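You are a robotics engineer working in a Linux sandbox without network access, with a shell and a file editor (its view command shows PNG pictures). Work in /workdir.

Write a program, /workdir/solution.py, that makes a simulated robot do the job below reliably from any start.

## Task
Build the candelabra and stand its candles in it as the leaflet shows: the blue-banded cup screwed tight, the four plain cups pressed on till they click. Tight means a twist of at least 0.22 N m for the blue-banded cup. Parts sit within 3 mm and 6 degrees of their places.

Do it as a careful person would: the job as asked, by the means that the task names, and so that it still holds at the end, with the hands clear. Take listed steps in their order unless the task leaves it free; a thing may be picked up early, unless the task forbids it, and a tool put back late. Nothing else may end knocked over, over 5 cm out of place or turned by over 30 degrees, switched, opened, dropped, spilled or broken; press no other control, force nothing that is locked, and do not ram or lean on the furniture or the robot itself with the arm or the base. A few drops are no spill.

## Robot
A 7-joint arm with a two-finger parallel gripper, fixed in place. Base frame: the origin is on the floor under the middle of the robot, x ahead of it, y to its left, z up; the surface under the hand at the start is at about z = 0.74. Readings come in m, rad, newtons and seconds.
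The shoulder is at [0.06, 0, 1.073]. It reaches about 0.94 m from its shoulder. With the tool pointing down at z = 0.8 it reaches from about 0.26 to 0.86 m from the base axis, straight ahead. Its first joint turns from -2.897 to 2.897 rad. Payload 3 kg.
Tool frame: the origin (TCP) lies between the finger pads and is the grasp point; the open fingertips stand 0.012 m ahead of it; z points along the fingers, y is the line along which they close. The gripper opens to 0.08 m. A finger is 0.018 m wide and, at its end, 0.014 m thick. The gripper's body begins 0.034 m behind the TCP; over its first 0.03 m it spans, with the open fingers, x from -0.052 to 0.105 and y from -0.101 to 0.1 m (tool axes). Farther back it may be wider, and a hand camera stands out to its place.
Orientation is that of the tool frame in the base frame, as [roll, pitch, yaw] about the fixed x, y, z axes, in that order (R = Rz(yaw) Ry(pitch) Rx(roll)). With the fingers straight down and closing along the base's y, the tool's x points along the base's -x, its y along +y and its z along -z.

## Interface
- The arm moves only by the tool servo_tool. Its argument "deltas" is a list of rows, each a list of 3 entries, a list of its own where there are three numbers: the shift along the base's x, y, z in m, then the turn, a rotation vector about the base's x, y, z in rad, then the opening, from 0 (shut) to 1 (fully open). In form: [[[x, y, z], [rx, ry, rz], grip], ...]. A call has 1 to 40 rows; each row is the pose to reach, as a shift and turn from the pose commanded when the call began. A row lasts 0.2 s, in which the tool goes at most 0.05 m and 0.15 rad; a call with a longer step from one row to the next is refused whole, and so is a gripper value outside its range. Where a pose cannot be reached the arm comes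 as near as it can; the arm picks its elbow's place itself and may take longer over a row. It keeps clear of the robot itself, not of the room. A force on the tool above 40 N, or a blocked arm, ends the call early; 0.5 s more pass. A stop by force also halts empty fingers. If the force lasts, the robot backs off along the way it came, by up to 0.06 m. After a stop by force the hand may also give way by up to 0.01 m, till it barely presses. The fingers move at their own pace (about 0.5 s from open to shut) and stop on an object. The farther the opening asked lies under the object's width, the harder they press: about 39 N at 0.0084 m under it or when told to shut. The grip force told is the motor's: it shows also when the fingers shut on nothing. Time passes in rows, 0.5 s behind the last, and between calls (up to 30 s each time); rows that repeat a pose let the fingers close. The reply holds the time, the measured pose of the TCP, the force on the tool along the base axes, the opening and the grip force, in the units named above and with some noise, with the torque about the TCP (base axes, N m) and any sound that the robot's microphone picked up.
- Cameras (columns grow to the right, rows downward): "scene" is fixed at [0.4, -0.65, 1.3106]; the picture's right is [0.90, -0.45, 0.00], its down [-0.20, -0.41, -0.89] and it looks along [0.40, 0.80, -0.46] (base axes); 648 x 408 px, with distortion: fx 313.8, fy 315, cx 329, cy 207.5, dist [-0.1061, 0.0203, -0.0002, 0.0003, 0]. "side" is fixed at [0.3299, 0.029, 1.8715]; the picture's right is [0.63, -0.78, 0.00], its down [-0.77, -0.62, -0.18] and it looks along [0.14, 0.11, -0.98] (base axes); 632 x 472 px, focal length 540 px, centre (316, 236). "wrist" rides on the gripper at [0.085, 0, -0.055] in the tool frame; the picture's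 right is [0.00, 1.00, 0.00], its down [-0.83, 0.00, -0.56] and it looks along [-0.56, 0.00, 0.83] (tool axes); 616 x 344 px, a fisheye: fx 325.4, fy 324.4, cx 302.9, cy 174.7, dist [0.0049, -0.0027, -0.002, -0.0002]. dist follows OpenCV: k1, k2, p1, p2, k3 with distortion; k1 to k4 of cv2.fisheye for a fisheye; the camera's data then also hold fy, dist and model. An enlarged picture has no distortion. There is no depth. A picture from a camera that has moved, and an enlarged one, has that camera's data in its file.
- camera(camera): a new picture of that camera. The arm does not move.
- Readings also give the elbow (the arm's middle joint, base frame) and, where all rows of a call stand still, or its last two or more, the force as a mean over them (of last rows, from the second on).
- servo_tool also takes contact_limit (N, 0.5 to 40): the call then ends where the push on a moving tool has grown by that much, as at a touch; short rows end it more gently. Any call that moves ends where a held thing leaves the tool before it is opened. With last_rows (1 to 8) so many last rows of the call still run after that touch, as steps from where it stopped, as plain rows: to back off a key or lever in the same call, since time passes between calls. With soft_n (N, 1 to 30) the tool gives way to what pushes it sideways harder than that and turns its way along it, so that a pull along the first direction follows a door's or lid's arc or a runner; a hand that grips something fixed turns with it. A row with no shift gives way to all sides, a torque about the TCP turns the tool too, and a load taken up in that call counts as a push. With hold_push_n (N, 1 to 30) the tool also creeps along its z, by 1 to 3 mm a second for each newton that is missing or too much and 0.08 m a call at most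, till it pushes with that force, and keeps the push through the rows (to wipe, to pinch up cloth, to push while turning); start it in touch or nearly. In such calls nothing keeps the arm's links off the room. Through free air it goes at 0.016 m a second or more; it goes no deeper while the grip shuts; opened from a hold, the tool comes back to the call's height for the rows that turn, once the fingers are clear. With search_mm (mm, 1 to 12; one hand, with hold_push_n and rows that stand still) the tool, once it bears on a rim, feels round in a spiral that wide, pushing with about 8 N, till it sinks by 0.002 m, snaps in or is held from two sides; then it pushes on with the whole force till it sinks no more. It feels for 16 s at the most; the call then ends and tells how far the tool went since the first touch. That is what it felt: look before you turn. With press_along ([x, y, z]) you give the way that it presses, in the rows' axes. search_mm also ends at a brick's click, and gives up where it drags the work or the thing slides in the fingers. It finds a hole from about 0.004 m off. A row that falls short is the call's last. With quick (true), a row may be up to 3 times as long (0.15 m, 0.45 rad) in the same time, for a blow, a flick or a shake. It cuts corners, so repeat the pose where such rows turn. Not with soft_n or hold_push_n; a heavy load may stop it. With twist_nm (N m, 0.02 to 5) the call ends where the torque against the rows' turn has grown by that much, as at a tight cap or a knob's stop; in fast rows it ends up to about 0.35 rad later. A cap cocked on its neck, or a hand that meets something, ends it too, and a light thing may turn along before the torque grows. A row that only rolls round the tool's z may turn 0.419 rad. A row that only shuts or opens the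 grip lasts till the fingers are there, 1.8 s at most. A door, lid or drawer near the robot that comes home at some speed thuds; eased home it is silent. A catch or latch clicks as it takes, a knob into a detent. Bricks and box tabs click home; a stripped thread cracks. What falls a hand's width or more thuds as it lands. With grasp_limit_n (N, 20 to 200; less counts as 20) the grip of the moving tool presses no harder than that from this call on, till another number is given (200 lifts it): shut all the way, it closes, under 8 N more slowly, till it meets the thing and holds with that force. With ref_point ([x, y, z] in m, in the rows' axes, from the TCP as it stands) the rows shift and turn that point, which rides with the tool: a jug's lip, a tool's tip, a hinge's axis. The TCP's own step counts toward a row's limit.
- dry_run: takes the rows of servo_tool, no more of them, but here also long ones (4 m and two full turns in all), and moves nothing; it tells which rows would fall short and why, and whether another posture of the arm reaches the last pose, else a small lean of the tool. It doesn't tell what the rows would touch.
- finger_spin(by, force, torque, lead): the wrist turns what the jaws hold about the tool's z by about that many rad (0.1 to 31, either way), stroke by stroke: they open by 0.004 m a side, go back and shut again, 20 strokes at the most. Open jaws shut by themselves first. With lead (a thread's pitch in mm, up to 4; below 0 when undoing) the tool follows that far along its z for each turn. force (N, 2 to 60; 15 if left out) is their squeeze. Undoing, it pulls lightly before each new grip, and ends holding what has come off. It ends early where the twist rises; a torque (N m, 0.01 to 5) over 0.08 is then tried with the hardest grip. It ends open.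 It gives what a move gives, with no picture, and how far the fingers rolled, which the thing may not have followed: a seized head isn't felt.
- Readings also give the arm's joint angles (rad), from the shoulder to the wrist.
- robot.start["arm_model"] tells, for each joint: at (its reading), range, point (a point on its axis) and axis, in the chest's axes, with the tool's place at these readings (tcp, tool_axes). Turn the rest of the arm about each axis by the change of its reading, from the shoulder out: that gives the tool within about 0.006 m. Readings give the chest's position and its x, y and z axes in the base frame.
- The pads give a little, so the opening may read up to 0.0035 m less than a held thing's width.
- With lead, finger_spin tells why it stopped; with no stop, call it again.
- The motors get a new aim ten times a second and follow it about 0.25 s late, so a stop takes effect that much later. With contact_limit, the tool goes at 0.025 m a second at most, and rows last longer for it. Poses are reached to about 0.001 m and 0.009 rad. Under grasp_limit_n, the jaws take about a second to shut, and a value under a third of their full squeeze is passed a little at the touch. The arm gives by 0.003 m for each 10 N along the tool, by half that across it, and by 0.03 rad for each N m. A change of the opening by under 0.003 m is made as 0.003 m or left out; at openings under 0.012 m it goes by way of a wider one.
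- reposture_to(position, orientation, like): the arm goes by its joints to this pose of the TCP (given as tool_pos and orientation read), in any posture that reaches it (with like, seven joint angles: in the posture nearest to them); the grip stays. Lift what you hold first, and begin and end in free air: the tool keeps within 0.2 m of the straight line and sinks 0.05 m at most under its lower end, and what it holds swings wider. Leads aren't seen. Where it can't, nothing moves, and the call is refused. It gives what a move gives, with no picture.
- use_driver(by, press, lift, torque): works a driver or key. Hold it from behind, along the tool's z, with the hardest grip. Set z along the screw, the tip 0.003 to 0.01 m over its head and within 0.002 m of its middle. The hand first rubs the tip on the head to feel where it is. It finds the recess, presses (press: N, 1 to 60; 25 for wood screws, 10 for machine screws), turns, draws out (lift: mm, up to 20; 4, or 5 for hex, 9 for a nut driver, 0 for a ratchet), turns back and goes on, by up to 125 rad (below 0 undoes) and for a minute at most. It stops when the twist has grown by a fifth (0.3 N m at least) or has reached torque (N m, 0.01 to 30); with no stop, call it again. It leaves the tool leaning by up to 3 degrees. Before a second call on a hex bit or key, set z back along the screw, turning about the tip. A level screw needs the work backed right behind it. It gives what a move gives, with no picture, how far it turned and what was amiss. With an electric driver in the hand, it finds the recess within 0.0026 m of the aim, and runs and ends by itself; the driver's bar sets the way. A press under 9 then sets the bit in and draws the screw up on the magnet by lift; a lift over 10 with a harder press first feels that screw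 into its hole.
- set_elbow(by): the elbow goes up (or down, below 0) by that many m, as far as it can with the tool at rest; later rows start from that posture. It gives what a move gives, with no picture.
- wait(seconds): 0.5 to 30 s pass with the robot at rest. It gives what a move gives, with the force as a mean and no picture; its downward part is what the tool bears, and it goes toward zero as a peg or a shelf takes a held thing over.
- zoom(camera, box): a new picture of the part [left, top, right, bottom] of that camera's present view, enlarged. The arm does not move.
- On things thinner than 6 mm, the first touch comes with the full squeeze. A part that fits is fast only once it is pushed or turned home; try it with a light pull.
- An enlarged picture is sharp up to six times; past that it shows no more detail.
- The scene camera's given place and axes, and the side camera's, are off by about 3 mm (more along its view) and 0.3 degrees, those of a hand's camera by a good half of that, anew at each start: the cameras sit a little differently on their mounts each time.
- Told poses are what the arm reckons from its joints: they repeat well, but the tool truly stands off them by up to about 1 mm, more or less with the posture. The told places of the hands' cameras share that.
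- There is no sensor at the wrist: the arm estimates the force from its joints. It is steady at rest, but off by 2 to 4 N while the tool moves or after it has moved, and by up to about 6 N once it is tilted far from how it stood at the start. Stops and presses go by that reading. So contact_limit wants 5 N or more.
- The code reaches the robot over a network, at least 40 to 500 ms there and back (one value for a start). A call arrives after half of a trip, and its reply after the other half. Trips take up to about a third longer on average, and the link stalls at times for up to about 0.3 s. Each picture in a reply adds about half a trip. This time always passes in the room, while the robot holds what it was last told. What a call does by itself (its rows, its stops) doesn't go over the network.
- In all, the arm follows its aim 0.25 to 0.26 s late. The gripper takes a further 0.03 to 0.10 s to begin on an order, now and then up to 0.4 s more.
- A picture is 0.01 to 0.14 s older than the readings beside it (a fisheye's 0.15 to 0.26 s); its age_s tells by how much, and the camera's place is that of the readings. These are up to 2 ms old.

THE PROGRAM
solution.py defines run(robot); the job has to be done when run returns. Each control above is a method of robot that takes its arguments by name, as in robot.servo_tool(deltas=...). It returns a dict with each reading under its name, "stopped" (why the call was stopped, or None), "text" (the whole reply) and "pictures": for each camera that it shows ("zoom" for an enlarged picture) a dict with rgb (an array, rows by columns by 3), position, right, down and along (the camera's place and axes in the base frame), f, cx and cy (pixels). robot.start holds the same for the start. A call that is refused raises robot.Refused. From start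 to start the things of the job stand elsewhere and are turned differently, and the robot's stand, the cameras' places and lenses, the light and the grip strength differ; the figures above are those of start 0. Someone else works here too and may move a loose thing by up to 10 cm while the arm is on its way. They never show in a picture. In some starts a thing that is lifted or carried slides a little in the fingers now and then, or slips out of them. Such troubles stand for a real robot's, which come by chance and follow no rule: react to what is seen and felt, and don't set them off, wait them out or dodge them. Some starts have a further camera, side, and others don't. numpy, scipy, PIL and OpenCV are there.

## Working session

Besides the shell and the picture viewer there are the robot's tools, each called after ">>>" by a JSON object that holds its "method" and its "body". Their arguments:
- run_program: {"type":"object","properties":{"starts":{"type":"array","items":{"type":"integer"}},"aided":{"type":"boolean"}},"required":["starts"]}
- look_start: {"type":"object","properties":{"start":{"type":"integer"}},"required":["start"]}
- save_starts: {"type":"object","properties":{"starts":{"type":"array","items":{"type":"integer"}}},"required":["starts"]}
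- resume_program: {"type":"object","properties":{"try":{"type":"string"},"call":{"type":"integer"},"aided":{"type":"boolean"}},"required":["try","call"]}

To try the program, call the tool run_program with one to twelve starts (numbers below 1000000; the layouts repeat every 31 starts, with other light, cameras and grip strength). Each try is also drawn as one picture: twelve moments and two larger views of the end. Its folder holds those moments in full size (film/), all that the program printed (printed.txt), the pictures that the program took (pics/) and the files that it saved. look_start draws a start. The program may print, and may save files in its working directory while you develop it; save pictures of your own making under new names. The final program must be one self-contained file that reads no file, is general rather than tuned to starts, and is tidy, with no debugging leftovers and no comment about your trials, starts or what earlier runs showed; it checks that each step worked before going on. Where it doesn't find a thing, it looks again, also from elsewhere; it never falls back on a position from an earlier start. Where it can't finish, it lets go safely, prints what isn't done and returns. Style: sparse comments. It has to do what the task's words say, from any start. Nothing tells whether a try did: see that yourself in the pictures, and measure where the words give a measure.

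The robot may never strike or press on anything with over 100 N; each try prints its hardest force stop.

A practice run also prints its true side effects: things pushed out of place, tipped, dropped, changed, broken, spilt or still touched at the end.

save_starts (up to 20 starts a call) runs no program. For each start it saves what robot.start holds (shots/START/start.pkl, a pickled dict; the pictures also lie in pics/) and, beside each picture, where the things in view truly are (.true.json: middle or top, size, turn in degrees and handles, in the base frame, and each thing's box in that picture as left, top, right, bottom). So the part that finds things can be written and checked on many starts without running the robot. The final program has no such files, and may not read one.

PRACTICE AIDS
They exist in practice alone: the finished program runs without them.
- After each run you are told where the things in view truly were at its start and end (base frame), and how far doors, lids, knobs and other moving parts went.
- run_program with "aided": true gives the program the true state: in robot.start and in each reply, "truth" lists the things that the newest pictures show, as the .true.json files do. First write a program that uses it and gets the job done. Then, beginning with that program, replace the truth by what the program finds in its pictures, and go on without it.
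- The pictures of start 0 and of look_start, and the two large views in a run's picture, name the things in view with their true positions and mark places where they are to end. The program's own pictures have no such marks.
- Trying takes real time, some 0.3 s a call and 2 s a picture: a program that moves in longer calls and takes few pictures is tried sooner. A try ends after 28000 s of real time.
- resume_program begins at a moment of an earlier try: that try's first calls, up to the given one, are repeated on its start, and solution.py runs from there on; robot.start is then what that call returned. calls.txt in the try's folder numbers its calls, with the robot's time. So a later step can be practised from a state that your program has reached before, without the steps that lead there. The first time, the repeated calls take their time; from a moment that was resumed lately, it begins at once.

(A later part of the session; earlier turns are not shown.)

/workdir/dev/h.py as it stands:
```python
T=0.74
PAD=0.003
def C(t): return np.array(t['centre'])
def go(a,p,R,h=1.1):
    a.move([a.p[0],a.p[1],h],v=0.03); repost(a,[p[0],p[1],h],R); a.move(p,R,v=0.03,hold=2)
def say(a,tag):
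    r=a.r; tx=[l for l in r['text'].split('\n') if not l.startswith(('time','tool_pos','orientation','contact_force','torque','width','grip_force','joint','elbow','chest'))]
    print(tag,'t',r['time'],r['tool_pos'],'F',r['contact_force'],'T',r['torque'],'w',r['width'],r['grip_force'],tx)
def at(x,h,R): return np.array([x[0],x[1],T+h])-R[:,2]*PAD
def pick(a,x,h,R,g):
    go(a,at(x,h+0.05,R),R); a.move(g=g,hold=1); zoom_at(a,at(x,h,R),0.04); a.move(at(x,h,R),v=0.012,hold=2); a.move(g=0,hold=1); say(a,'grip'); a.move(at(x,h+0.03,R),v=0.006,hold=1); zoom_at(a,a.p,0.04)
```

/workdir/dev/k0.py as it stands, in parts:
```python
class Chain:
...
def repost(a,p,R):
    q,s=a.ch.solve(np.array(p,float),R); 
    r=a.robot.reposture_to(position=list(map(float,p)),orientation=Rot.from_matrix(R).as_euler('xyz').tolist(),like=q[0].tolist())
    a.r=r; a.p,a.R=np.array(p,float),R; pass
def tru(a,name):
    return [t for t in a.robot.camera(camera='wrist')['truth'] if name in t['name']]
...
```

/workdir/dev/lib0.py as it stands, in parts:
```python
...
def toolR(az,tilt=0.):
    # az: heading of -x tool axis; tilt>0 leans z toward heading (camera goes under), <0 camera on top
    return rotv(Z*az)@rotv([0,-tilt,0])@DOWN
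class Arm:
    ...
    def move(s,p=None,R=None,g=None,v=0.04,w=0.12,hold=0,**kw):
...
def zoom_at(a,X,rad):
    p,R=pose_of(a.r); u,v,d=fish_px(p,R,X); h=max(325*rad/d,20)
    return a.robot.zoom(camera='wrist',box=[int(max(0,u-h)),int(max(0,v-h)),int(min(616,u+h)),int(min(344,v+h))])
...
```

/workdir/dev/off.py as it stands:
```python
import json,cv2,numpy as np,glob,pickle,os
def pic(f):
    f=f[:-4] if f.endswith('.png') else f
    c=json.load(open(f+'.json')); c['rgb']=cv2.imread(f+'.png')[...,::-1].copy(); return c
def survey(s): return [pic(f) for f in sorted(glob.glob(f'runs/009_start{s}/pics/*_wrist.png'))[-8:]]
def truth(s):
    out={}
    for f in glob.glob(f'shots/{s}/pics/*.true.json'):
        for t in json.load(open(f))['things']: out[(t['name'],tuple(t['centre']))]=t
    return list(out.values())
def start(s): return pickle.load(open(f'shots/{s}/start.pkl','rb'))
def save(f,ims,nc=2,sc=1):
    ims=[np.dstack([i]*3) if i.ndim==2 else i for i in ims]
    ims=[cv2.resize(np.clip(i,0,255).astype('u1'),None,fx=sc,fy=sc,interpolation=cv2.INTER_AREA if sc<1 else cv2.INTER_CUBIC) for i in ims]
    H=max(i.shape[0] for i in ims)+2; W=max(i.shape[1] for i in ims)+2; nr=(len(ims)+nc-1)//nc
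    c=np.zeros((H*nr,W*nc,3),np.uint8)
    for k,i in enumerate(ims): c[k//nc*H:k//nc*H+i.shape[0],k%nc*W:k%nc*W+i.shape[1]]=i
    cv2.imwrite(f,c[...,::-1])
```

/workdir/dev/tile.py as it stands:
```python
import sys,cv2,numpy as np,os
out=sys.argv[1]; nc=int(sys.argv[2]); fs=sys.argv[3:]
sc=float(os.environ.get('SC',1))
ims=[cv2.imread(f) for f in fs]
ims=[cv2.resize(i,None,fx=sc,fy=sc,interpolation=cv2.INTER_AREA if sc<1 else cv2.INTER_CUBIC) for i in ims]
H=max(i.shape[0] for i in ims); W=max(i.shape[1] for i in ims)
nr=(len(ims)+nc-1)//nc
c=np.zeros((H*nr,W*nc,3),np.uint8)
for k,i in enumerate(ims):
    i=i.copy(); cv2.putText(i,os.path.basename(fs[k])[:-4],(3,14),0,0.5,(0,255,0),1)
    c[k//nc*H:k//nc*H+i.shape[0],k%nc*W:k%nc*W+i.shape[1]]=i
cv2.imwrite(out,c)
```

```bash
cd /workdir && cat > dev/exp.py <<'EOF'
def lev(x): return np.array([np.cos(x),np.sin(x),0])
def W(a,t): print('%s %.1f/%.0f'%(t,a.r['width']*1e3,a.r['grip_force']),end='; ')
def carry(a,p,R,name,rep=True):
    a.move([a.p[0],a.p[1],1.1],v=0.03); W(a,'up')
    if rep: repost(a,[p[0],p[1],1.1],R)
    else: a.move([p[0],p[1],1.1],R,v=0.03,hold=1)
    W(a,'over'); a.move(p,R,v=0.03,hold=2); W(a,'down')
    t=min(tru(a,name),key=lambda t:np.linalg.norm(C(t)-a.p)); print(np.round(a.R.T@(C(t)-a.p)*1e3,1),t['tilt'],t['yaw']); zoom_at(a,a.p,0.04)
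def run(robot):
    a=Arm(robot); a.g=0.65; a.ch=Chain(robot.start); D=np.radians
    c=np.array([0.3682,0.5754,0])+0.023*lev(D(41)); R0=toolR(D(41))
    pick(a,c,0.014,R0,0.6)
    S=np.array([0.57,0.0,0]); R=toolR(D(-90))
    for k in range(4):
        carry(a,at(S,0.03,R),R,'cup',k>1); carry(a,at(c,0.04,R0),R0,'cup',k>1)
        if a.r['width']<0.01: break
EOF
cat dev/lib0.py dev/k0.py dev/h.py dev/exp.py > solution.py
```

```text
(no output)
```

>>> {"method": "resume_program", "body": {"try": "runs/014_start0", "call": 153, "aided": true}}

```text
start 0: the program ran to its end; ended at 395 s after 39 calls; force stops 0; side effects: none; picture: runs/019_start0/film.png
truly, at the start (base frame, m): candelabra foot middle [0.506, 0.229, 0.834], turned 52.0 degrees; china stem middle [0.679, -0.179, 0.775], turned -27.0 degrees; brass collar middle [0.274, 0.164, 0.747], turned -10.0 degrees; four-armed branch middle [0.582, 0.012, 0.765], turned -48.0 degrees; china ball middle [0.428, 0.095, 0.756], turned 6.0 degrees; drip pan middle [0.175, 0.404, 0.765], turned -45.0 degrees; blue taper candle middle [0.793, 0.054, 0.796], turned -48.0 degrees; drip pan middle [0.237, 0.343, 0.765], turned -45.0 degrees; blue taper candle middle [0.828, 0.014, 0.796], turned -48.0 degrees; drip pan middle [0.298, 0.281, 0.765], turned -45.0 degrees; blue taper candle middle [0.863, -0.025, 0.796], turned -48.0 degrees; drip pan middle [0.261, 0.429, 0.765], turned -45.0 degrees; blue taper candle middle [0.722, 0.133, 0.796], turned -48.0 degrees; drip pan middle [0.323, 0.367, 0.765], turned -45.0 degrees; cream taper candle middle [0.757, 0.093, 0.796], turned -48.0 degrees; plain brass cup middle [0.383, 0.588, 0.754], turned 131.0 degrees
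truly, at the end (base frame, m): candelabra foot middle [0.506, 0.229, 0.834], turned 52.0 degrees; china stem middle [0.506, 0.229, 0.803], turned -74.0 degrees; brass collar middle [0.506, 0.229, 0.845], turned -19.0 degrees; four-armed branch middle [0.506, 0.229, 0.861], turned -18.0 degrees; china ball middle [0.507, 0.229, 0.898], turned 17.0 degrees; drip pan middle [0.175, 0.404, 0.765], turned -45.0 degrees; blue taper candle middle [0.793, 0.054, 0.796], turned -48.0 degrees; drip pan middle [0.237, 0.343, 0.765], turned -45.0 degrees; blue taper candle middle [0.828, 0.014, 0.796], turned -48.0 degrees; drip pan middle [0.507, 0.229, 0.919], turned 27.0 degrees; blue taper candle middle [0.863, -0.025, 0.796], turned -48.0 degrees; drip pan middle [0.261, 0.429, 0.765], turned -45.0 degrees; blue taper candle middle [0.722, 0.133, 0.796], turned -48.0 degrees; drip pan middle [0.323, 0.367, 0.765], turned -45.0 degrees; cream taper candle middle [0.757, 0.093, 0.796], turned -48.0 degrees; plain brass cup middle [0.343, 0.562, 0.763], turned 81.0 degrees
grip t 328.0 [0.386, 0.5901, 0.7571] F [0.8, 0.7, -3.7] T [-0.13, 0.17, -0.01] w 0.0295 38.3 ['mean force: [0.87, 0.44, -3.52]']
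up 29.5/39; over 29.5/39; down 29.5/39; [4. 1. 4.] 87 -1.0
up 29.5/39; over 29.5/39; down 29.5/39; [3.7 1.2 4. ] 87 130.0
up 29.5/39; over 29.5/39; down 29.5/39; [4. 0. 5.] 86 -1.0
up 29.5/39; over 29.1/39; down 29.1/39; [4.3 0.5 4. ] 85 130.0
STOP stopped in row 5: the held thing left the tool; the commanded pose is now the measured one
up 0.0/30; over 0.0/30; down 0.0/30; [ 562. -227.   10.] 162 81.0
up 0.0/30; over 0.0/30; down 0.0/30; [50.8  6.4 20. ] 162 81.0
```

```bash
cd /workdir && ls runs/019_start0/pics | tail -22; SC=0.55 python dev/tile.py dev/t.png 4 $(ls runs/019_start0/pics/*zoom.png | tail -8); tail -40 runs/019_start0/calls.txt
```

```text
200_zoom.json
200_zoom.png
205_wrist.json
205_wrist.png
206_zoom.json
206_zoom.png
210_wrist.json
210_wrist.png
211_zoom.json
211_zoom.png
216_wrist.json
216_wrist.png
217_zoom.json
217_zoom.png
221_wrist.json
221_wrist.png
222_zoom.json
222_zoom.png
227_wrist.json
227_wrist.png
228_zoom.json
228_zoom.png
153 314.2 s camera
154 316.1 s servo_tool
155 319.1 s reposture_to
156 322.4 s servo_tool
157 323.6 s servo_tool
158 323.8 s zoom
159 325.9 s servo_tool
160 328.0 s servo_tool
161 330.1 s servo_tool
162 330.2 s zoom
163 333.2 s servo_tool
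164 338.3 s servo_tool
165 341.6 s servo_tool
166 341.7 s camera
167 342.0 s zoom
168 344.9 s servo_tool
169 350.0 s servo_tool
170 353.3 s servo_tool
171 353.4 s camera
172 353.6 s zoom
173 356.6 s servo_tool
174 361.8 s servo_tool
175 365.1 s servo_tool
176 365.2 s camera
177 365.5 s zoom
178 368.5 s servo_tool
179 373.8 s servo_tool
180 377.0 s servo_tool
181 377.2 s camera
182 377.4 s zoom
183 379.1 s servo_tool
184 381.9 s reposture_to
185 385.2 s servo_tool
186 385.3 s camera
187 385.6 s zoom
188 388.5 s servo_tool
189 391.1 s reposture_to
190 394.4 s servo_tool
191 394.6 s camera
192 394.8 s zoom
```

View /workdir/dev/t.png

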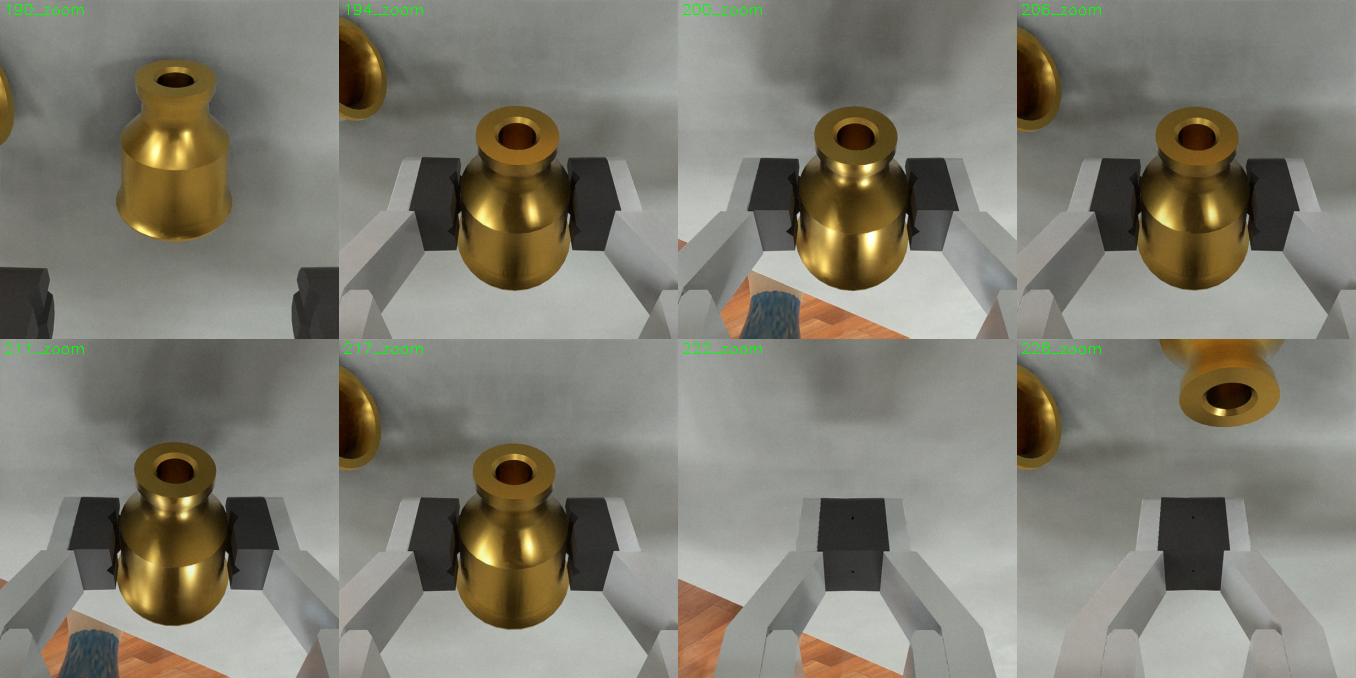

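```bash
cd /workdir && cat > dev/exp.py <<'EOF'
def lev(x): return np.array([np.cos(x),np.sin(x),0])
def run(robot):
    a=Arm(robot); a.g=0.6; a.ch=Chain(robot.start); D=np.radians
    t=[t for t in robot.start['truth'] if 'plain' in t['name']]
    if not t: print('no cup'); return
    t=t[0]; c=C(t); hd=D(t['yaw']-90); c=c+0.004*lev(hd); h=c[2]-T
    phi=np.arctan2(c[1],c[0]); rel=(hd-phi+D(45))%(2*np.pi)-D(45)
    if rel>D(135): hd-=np.pi
    R0=toolR(hd); go(a,at(c,h+0.05,R0),R0)
    t=min(tru(a,'plain'),key=lambda t:np.linalg.norm(C(t)-c)); c=C(t)+0.004*lev(D(t['yaw']-90))
    a.move(at(c,h+0.05,R0),hold=1);a.move(at(c,h,R0),v=0.012,hold=2); a.move(g=0,hold=1); out=[a.r['width']]
    for k in range(10):
        a.move([c[0],c[1],1.05],v=0.03); out.append(a.r['width'])
        a.move([0.5,0.2,1.05],toolR(0),v=0.04); a.move([c[0],c[1],1.05],R0,v=0.04); out.append(a.r['width'])
        a.move(at(c,h+0.001,R0),v=0.03,hold=1); out.append(a.r['width'])
        if a.r['width']<0.01: break
    a.move(g=0.6,hold=2); a.move([c[0],c[1],1.05],v=0.03)
    print(t['tilt'],' '.join('%.1f'%(w*1e3) for w in out))
EOF
cat dev/lib0.py dev/k0.py dev/h.py dev/exp.py > solution.py
```

```text
(no output)
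```

>>> {"method": "run_program", "body": {"starts": [1,2,3,4,6], "aided": true}}

```text
start 1: the program ran to its end; ended at 160 s after 49 calls; force stops 5, the hardest at 40 N; side effects: none; picture: runs/020_start1/film.png
truly, at the start (base frame, m): candelabra foot middle [0.454, 0.297, 0.834], turned -133.0 degrees; china stem middle [0.796, -0.032, 0.775], turned -27.0 degrees; brass collar middle [0.354, 0.209, 0.747], turned 113.0 degrees; four-armed branch middle [0.644, 0.055, 0.765], turned 1.0 degrees; china ball middle [0.42, 0.178, 0.756], turned -80.0 degrees; drip pan middle [0.149, 0.438, 0.765], turned -44.0 degrees; blue taper candle middle [0.723, 0.26, 0.796], turned -39.0 degrees; drip pan middle [0.212, 0.377, 0.765], turned -44.0 degrees; blue taper candle middle [0.764, 0.226, 0.796], turned -39.0 degrees; drip pan middle [0.275, 0.317, 0.765], turned -44.0 degrees; blue taper candle middle [0.805, 0.192, 0.796], turned -39.0 degrees; drip pan middle [0.234, 0.464, 0.765], turned -44.0 degrees; blue taper candle middle [0.641, 0.327, 0.796], turned -39.0 degrees; drip pan middle [0.298, 0.403, 0.765], turned -44.0 degrees; cream taper candle middle [0.682, 0.293, 0.796], turned -39.0 degrees; plain brass cup middle [0.311, 0.599, 0.754], turned -143.0 degrees
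truly, at the end (base frame, m): candelabra foot middle [0.454, 0.297, 0.834], turned -133.0 degrees; china stem middle [0.796, -0.032, 0.775], turned -27.0 degrees; brass collar middle [0.354, 0.209, 0.747], turned 113.0 degrees; four-armed branch middle [0.644, 0.055, 0.765], turned 1.0 degrees; china ball middle [0.42, 0.178, 0.756], turned -80.0 degrees; drip pan middle [0.148, 0.438, 0.765], turned -44.0 degrees; blue taper candle middle [0.723, 0.26, 0.796], turned -39.0 degrees; drip pan middle [0.211, 0.378, 0.765], turned -44.0 degrees; blue taper candle middle [0.764, 0.226, 0.796], turned -39.0 degrees; drip pan middle [0.274, 0.318, 0.765], turned -44.0 degrees; blue taper candle middle [0.805, 0.192, 0.796], turned -39.0 degrees; drip pan middle [0.233, 0.464, 0.765], turned -44.0 degrees; blue taper candle middle [0.641, 0.327, 0.796], turned -39.0 degrees; drip pan middle [0.297, 0.404, 0.765], turned -44.0 degrees; cream taper candle middle [0.682, 0.293, 0.796], turned -39.0 degrees; plain brass cup middle [0.319, 0.604, 0.754], turned -141.0 degrees
STOP stopped in row 11: the force on the tool passed its limit at 40 N (the readings are from after the stop); the commanded pose is now the measured one
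STOP stopped in row 11: the force on the tool passed its limit at 40 N (the readings are from after the stop); the commanded pose is now the measured one
STOP stopped in row 11: the force on the tool passed its limit at 40 N (the readings are from after the stop); the commanded pose is now the measured one
STOP stopped in row 11: the force on the tool passed its limit at 40 N (the readings are from after the stop); the commanded pose is now the measured one
STOP stopped in row 11: the force on the tool passed its limit at 40 N (the readings are from after the stop); the commanded pose is now the measured one
87 29.6 29.6 29.6 29.6 29.6 29.6 29.6 29.3 29.6 29.3 29.3 29.3 29.3 29.3 29.3 29.3 29.3 29.3 29.3 29.3 29.3 29.3 29.3 29.3 29.3 29.3 29.3 29.3 29.3 29.3 29.3

start 2: the program ran to its end; ended at 135 s after 49 calls; force stops 0; side effects: none; picture: runs/020_start2/film.png
truly, at the start (base frame, m): candelabra foot middle [0.537, 0.437, 0.834], turned -7.0 degrees; china stem middle [0.716, -0.009, 0.775], turned 73.0 degrees; brass collar middle [0.384, 0.384, 0.747], turned 120.0 degrees; four-armed branch middle [0.612, 0.159, 0.765], turned 0.0 degrees; china ball middle [0.429, 0.285, 0.756], turned 168.0 degrees; drip pan middle [0.138, 0.597, 0.765], turned -52.0 degrees; blue taper candle middle [0.76, 0.288, 0.796], turned -35.0 degrees; drip pan middle [0.192, 0.529, 0.765], turned -52.0 degrees; blue taper candle middle [0.803, 0.258, 0.796], turned -35.0 degrees; drip pan middle [0.246, 0.461, 0.765], turned -52.0 degrees; blue taper candle middle [0.847, 0.228, 0.796], turned -35.0 degrees; drip pan middle [0.226, 0.612, 0.765], turned -52.0 degrees; blue taper candle middle [0.672, 0.348, 0.796], turned -35.0 degrees; drip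 pan middle [0.281, 0.543, 0.765], turned -52.0 degrees; cream taper candle middle [0.716, 0.318, 0.796], turned -35.0 degrees; plain brass cup middle [0.405, 0.461, 0.754], turned 172.0 degrees
truly, at the end (base frame, m): candelabra foot middle [0.537, 0.437, 0.834], turned -7.0 degrees; china stem middle [0.716, -0.009, 0.775], turned 73.0 degrees; brass collar middle [0.384, 0.384, 0.747], turned 120.0 degrees; four-armed branch middle [0.612, 0.159, 0.765], turned 0.0 degrees; china ball middle [0.429, 0.285, 0.756], turned 168.0 degrees; drip pan middle [0.138, 0.597, 0.765], turned -52.0 degrees; blue taper candle middle [0.76, 0.288, 0.796], turned -35.0 degrees; drip pan middle [0.192, 0.529, 0.765], turned -52.0 degrees; blue taper candle middle [0.803, 0.258, 0.796], turned -35.0 degrees; drip pan middle [0.246, 0.461, 0.765], turned -52.0 degrees; blue taper candle middle [0.847, 0.228, 0.796], turned -35.0 degrees; drip pan middle [0.226, 0.612, 0.765], turned -52.0 degrees; blue taper candle middle [0.672, 0.348, 0.796], turned -35.0 degrees; drip pan middle [0.281, 0.543, 0.765], turned -52.0 degrees; cream taper candle middle [0.716, 0.318, 0.796], turned -35.0 degrees; plain brass cup middle [0.406, 0.46, 0.754], turned 171.0 degrees
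87 28.9 28.9 28.9 28.9 28.9 28.9 28.9 28.9 28.9 28.9 28.9 28.9 28.9 28.9 28.9 28.9 28.9 28.9 28.9 28.9 28.9 28.9 28.9 28.9 28.9 28.9 28.9 28.9 28.9 28.9 28.9

start 3: the program ran to its end; ended at 166 s after 49 calls; force stops 0; side effects: none; picture: runs/020_start3/film.png
truly, at the start (base frame, m): candelabra foot middle [0.45, 0.397, 0.834], turned -30.0 degrees; china stem middle [0.829, 0.267, 0.775], turned -103.0 degrees; brass collar middle [-0.004, 0.515, 0.747], turned -138.0 degrees; four-armed branch middle [0.511, 0.167, 0.765], turned -127.0 degrees; china ball middle [0.333, 0.31, 0.756], turned 43.0 degrees; drip pan middle [0.069, 0.581, 0.765], turned -45.0 degrees; blue taper candle middle [0.689, 0.244, 0.796], turned -45.0 degrees; drip pan middle [0.131, 0.52, 0.765], turned -45.0 degrees; blue taper candle middle [0.727, 0.207, 0.796], turned -45.0 degrees; drip pan middle [0.192, 0.458, 0.765], turned -45.0 degrees; blue taper candle middle [0.764, 0.169, 0.796], turned -45.0 degrees; drip pan middle [0.155, 0.606, 0.765], turned -45.0 degrees; blue taper candle middle [0.614, 0.319, 0.796], turned -45.0 degrees; drip pan middle [0.217, 0.544, 0.765], turned -45.0 degrees; cream taper candle middle [0.652, 0.282, 0.796], turned -45.0 degrees; plain brass cup middle [0.155, 0.691, 0.762], turned 106.0 degrees
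truly, at the end (base frame, m): candelabra foot middle [0.45, 0.397, 0.834], turned -30.0 degrees; china stem middle [0.829, 0.267, 0.775], turned -103.0 degrees; brass collar middle [-0.004, 0.515, 0.747], turned -138.0 degrees; four-armed branch middle [0.511, 0.167, 0.765], turned -127.0 degrees; china ball middle [0.333, 0.31, 0.756], turned 43.0 degrees; drip pan middle [0.069, 0.581, 0.765], turned -45.0 degrees; blue taper candle middle [0.689, 0.244, 0.796], turned -45.0 degrees; drip pan middle [0.131, 0.52, 0.765], turned -45.0 degrees; blue taper candle middle [0.727, 0.207, 0.796], turned -45.0 degrees; drip pan middle [0.192, 0.458, 0.765], turned -45.0 degrees; blue taper candle middle [0.764, 0.169, 0.796], turned -45.0 degrees; drip pan middle [0.155, 0.606, 0.765], turned -45.0 degrees; blue taper candle middle [0.614, 0.319, 0.796], turned -45.0 degrees; drip pan middle [0.217, 0.544, 0.765], turned -45.0 degrees; cream taper candle middle [0.652, 0.282, 0.796], turned -45.0 degrees; plain brass cup middle [0.164, 0.701, 0.762], turned 104.0 degrees
STOP : [0.3782, -0.0721, 1.064]
out of reach, approached as far as the arm can: row 17 (row 17: joint 2, 7 at its end (1 is at the shoulder); short by 0.01
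STOP : [0.378, -0.0741, 1.0638]
out of reach, approached as far as the arm can: row 17 (row 17: joint 2, 7 at its end (1 is at the shoulder); short by 0.01
STOP : [0.379, -0.0719, 1.065]
out of reach, approached as far as the arm can: row 17 (row 17: joint 2, 7 at its end (1 is at the shoulder); short by 0.015
STOP : [0.3781, -0.073, 1.0628]
out of reach, approached as far as the arm can: row 17 (row 17: joint 2, 7 at its end (1 is at the shoulder); short by 0.01
STOP : [0.378, -0.0721, 1.064]
out of reach, approached as far as the arm can: row 17 (row 17: joint 2, 7 at its end (1 is at the shoulder); short by 0.015
STOP : [0.3789, -0.071, 1.0639]
out of reach, approached as far as the arm can: row 17 (row 17: joint 2, 7 at its end (1 is at the shoulder); short by 0.01
STOP : [0.3779, -0.074, 1.065]
out of reach, approached as far as the arm can: row 17 (row 17: joint 2, 7 at its end (1 is at the shoulder); short by 0.014
STOP : [0.3779, -0.0729, 1.0651]
out of reach, approached as far as the arm can: row 17 (row 17: joint 2, 7 at its end (1 is at the shoulder); short by 0.0
STOP : [0.3779, -0.0729, 1.064]
out of reach, approached as far as the arm can: row 17 (row 17: joint 2, 7 at its end (1 is at the shoulder); short by 0.01
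STOP : [0.378, -0.0731, 1.0641]
out of reach, approached as far as the arm can: row 17 (row 17: joint 2, 7 at its end (1 is at the shoulder); short by 0.01
87 29.3 29.3 29.1 29.1 29.1 29.1 29.1 28.6 28.5 28.5 28.5 28.5 28.5 28.5 28.5 28.5 28.5 28.5 28.5 28.5 28.1 28.1 28.1 27.8 27.8 27.8 27.8 27.8 27.4 27.4 27.4

start 4: the program ran to its end; ended at 154 s after 49 calls; force stops 0; side effects: none; picture: runs/020_start4/film.png
truly, at the start (base frame, m): candelabra foot middle [0.577, 0.355, 0.834], turned -47.0 degrees; china stem middle [0.722, -0.09, 0.775], turned -51.0 degrees; brass collar middle [0.425, 0.313, 0.747], turned -119.0 degrees; four-armed branch middle [0.664, 0.085, 0.765], turned 144.0 degrees; china ball middle [0.494, 0.237, 0.756], turned -179.0 degrees; drip pan middle [0.211, 0.511, 0.765], turned -45.0 degrees; blue taper candle middle [0.796, 0.21, 0.796], turned -49.0 degrees; drip pan middle [0.272, 0.449, 0.765], turned -45.0 degrees; blue taper candle middle [0.83, 0.17, 0.796], turned -49.0 degrees; drip pan middle [0.334, 0.387, 0.765], turned -45.0 degrees; blue taper candle middle [0.865, 0.13, 0.796], turned -49.0 degrees; drip pan middle [0.296, 0.535, 0.765], turned -45.0 degrees; blue taper candle middle [0.726, 0.29, 0.796], turned -49.0 degrees; drip pan middle [0.359, 0.473, 0.765], turned -45.0 degrees; cream taper candle middle [0.761, 0.25, 0.796], turned -49.0 degrees; plain brass cup middle [0.19, 0.438, 0.754], turned 8.0 degrees
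truly, at the end (base frame, m): candelabra foot middle [0.577, 0.355, 0.834], turned -47.0 degrees; china stem middle [0.722, -0.09, 0.775], turned -51.0 degrees; brass collar middle [0.425, 0.313, 0.747], turned -119.0 degrees; four-armed branch middle [0.664, 0.085, 0.765], turned 144.0 degrees; china ball middle [0.494, 0.237, 0.756], turned -179.0 degrees; drip pan middle [0.213, 0.513, 0.765], turned -45.0 degrees; blue taper candle middle [0.796, 0.21, 0.796], turned -49.0 degrees; drip pan middle [0.274, 0.451, 0.765], turned -45.0 degrees; blue taper candle middle [0.83, 0.17, 0.796], turned -49.0 degrees; drip pan middle [0.335, 0.39, 0.765], turned -45.0 degrees; blue taper candle middle [0.865, 0.13, 0.796], turned -49.0 degrees; drip pan middle [0.298, 0.537, 0.765], turned -45.0 degrees; blue taper candle middle [0.726, 0.29, 0.796], turned -49.0 degrees; drip pan middle [0.36, 0.475, 0.765], turned -45.0 degrees; cream taper candle middle [0.761, 0.25, 0.796], turned -49.0 degrees; plain brass cup middle [0.194, 0.437, 0.754], turned 9.0 degrees
87 29.5 29.5 29.2 29.2 29.2 28.7 28.7 28.7 28.7 28.7 28.7 28.7 28.7 28.7 28.7 28.7 28.6 28.6 28.7 28.6 28.6 28.7 28.6 28.6 28.6 28.7 28.7 28.6 28.6 28.6 28.6

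start 6: the program ran to its end; ended at 144 s after 49 calls; force stops 0; side effects: none; picture: runs/020_start6/film.png
truly, at the start (base frame, m): candelabra foot middle [0.6, 0.462, 0.834], turned 105.0 degrees; china stem middle [0.766, 0.006, 0.775], turned 0.0 degrees; brass collar middle [0.425, 0.405, 0.747], turned -71.0 degrees; four-armed branch middle [0.637, 0.149, 0.765], turned -156.0 degrees; china ball middle [0.468, 0.345, 0.756], turned 47.0 degrees; drip pan middle [0.179, 0.594, 0.765], turned -45.0 degrees; blue taper candle middle [0.8, 0.242, 0.796], turned -47.0 degrees; drip pan middle [0.24, 0.532, 0.765], turned -45.0 degrees; blue taper candle middle [0.836, 0.203, 0.796], turned -47.0 degrees; drip pan middle [0.301, 0.47, 0.765], turned -45.0 degrees; blue taper candle middle [0.872, 0.164, 0.796], turned -47.0 degrees; drip pan middle [0.264, 0.618, 0.765], turned -45.0 degrees; blue taper candle middle [0.728, 0.321, 0.796], turned -47.0 degrees; drip pan middle [0.326, 0.555, 0.765], turned -45.0 degrees; cream taper candle middle [0.764, 0.282, 0.796], turned -47.0 degrees; plain brass cup middle [0.293, 0.677, 0.762], turned 150.0 degrees
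truly, at the end (base frame, m): candelabra foot middle [0.6, 0.462, 0.834], turned 105.0 degrees; china stem middle [0.766, 0.006, 0.775], turned 0.0 degrees; brass collar middle [0.425, 0.405, 0.747], turned -71.0 degrees; four-armed branch middle [0.637, 0.149, 0.765], turned -156.0 degrees; china ball middle [0.468, 0.345, 0.756], turned 47.0 degrees; drip pan middle [0.179, 0.594, 0.765], turned -45.0 degrees; blue taper candle middle [0.8, 0.242, 0.796], turned -47.0 degrees; drip pan middle [0.24, 0.532, 0.765], turned -45.0 degrees; blue taper candle middle [0.836, 0.203, 0.796], turned -47.0 degrees; drip pan middle [0.301, 0.47, 0.765], turned -45.0 degrees; blue taper candle middle [0.872, 0.164, 0.796], turned -47.0 degrees; drip pan middle [0.264, 0.618, 0.765], turned -45.0 degrees; blue taper candle middle [0.728, 0.321, 0.796], turned -47.0 degrees; drip pan middle [0.326, 0.555, 0.765], turned -45.0 degrees; cream taper candle middle [0.764, 0.282, 0.796], turned -47.0 degrees; plain brass cup middle [0.291, 0.677, 0.762], turned 151.0 degrees
87 29.4 29.4 29.4 29.4 29.4 29.4 29.4 29.4 29.4 29.4 29.4 29.4 29.4 29.4 29.4 29.4 29.4 29.4 29.4 29.4 29.4 29.4 29.4 29.4 29.4 29.4 29.4 29.4 29.4 29.4 29.4
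```

```bash
cd /workdir
cat > dev/t1.py <<'EOF'
from off import *
import sys
s=int(sys.argv[1]); ps=survey(s)
save('dev/t.png',[p['rgb'] for p in ps[1:7]],2,1)
for p in ps: print(np.round(p['position'],3),np.round(p['down'],2))
EOF
PYTHONPATH=dev python dev/t1.py 3
```

```text
Traceback (most recent call last):
  File "/workdir/dev/t1.py", line 1, in <module>
    from off import *
  File "/workdir/dev/off.py", line 1, in <module>
    import json,cv2,numpy as np,glob,pickle,os
ModuleNotFoundError: No module named 'cv2'
```

View /workdir/dev/t.png

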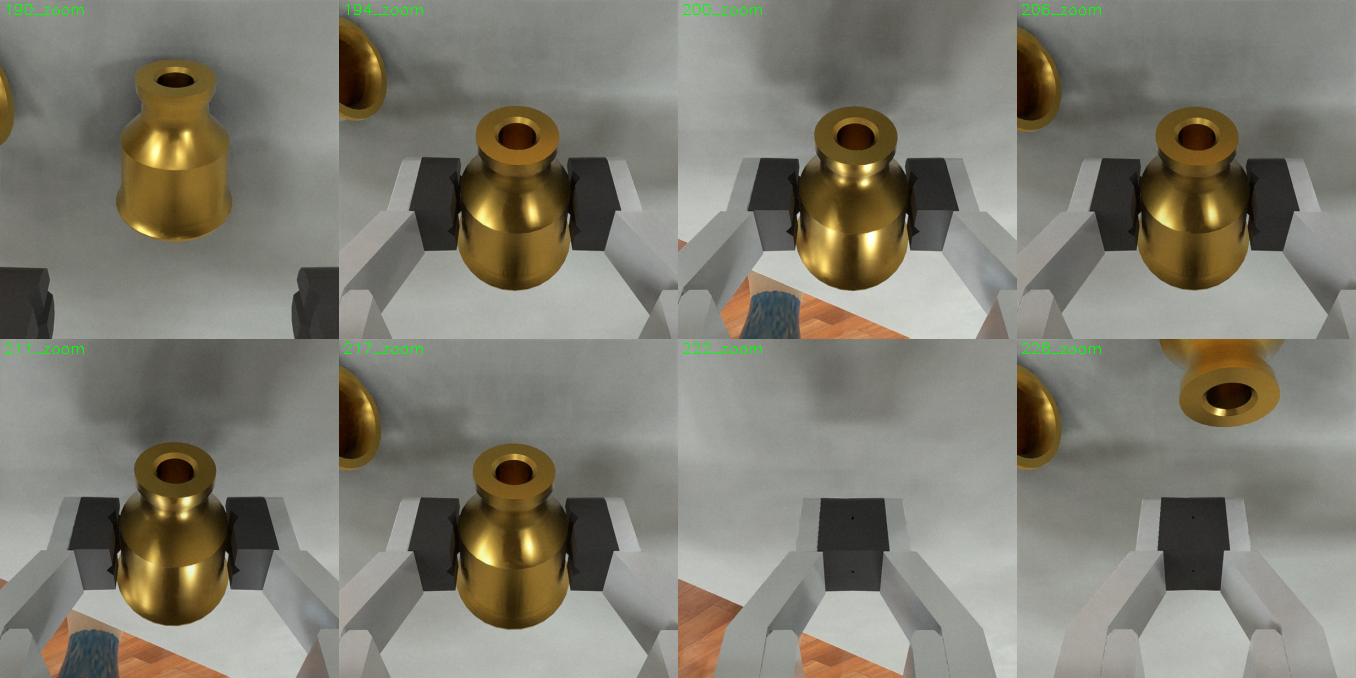

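```bash
cd /workdir && python dev/t1.py 3
```

```text
[ 0.584 -0.08   1.169] [0.14 0.99 0.  ]
[0.583 0.086 1.169] [-0.16  0.99  0.  ]
[0.53  0.243 1.169] [-0.46  0.89 -0.  ]
[0.431 0.377 1.169] [-0.71  0.7  -0.  ]
[0.297 0.473 1.169] [-0.9   0.45 -0.  ]
[0.139 0.522 1.169] [-0.99  0.15  0.  ]
[-0.028  0.521  1.169] [-0.99 -0.17 -0.  ]
[-0.184  0.468  1.169] [-0.89 -0.46 -0.  ]
```

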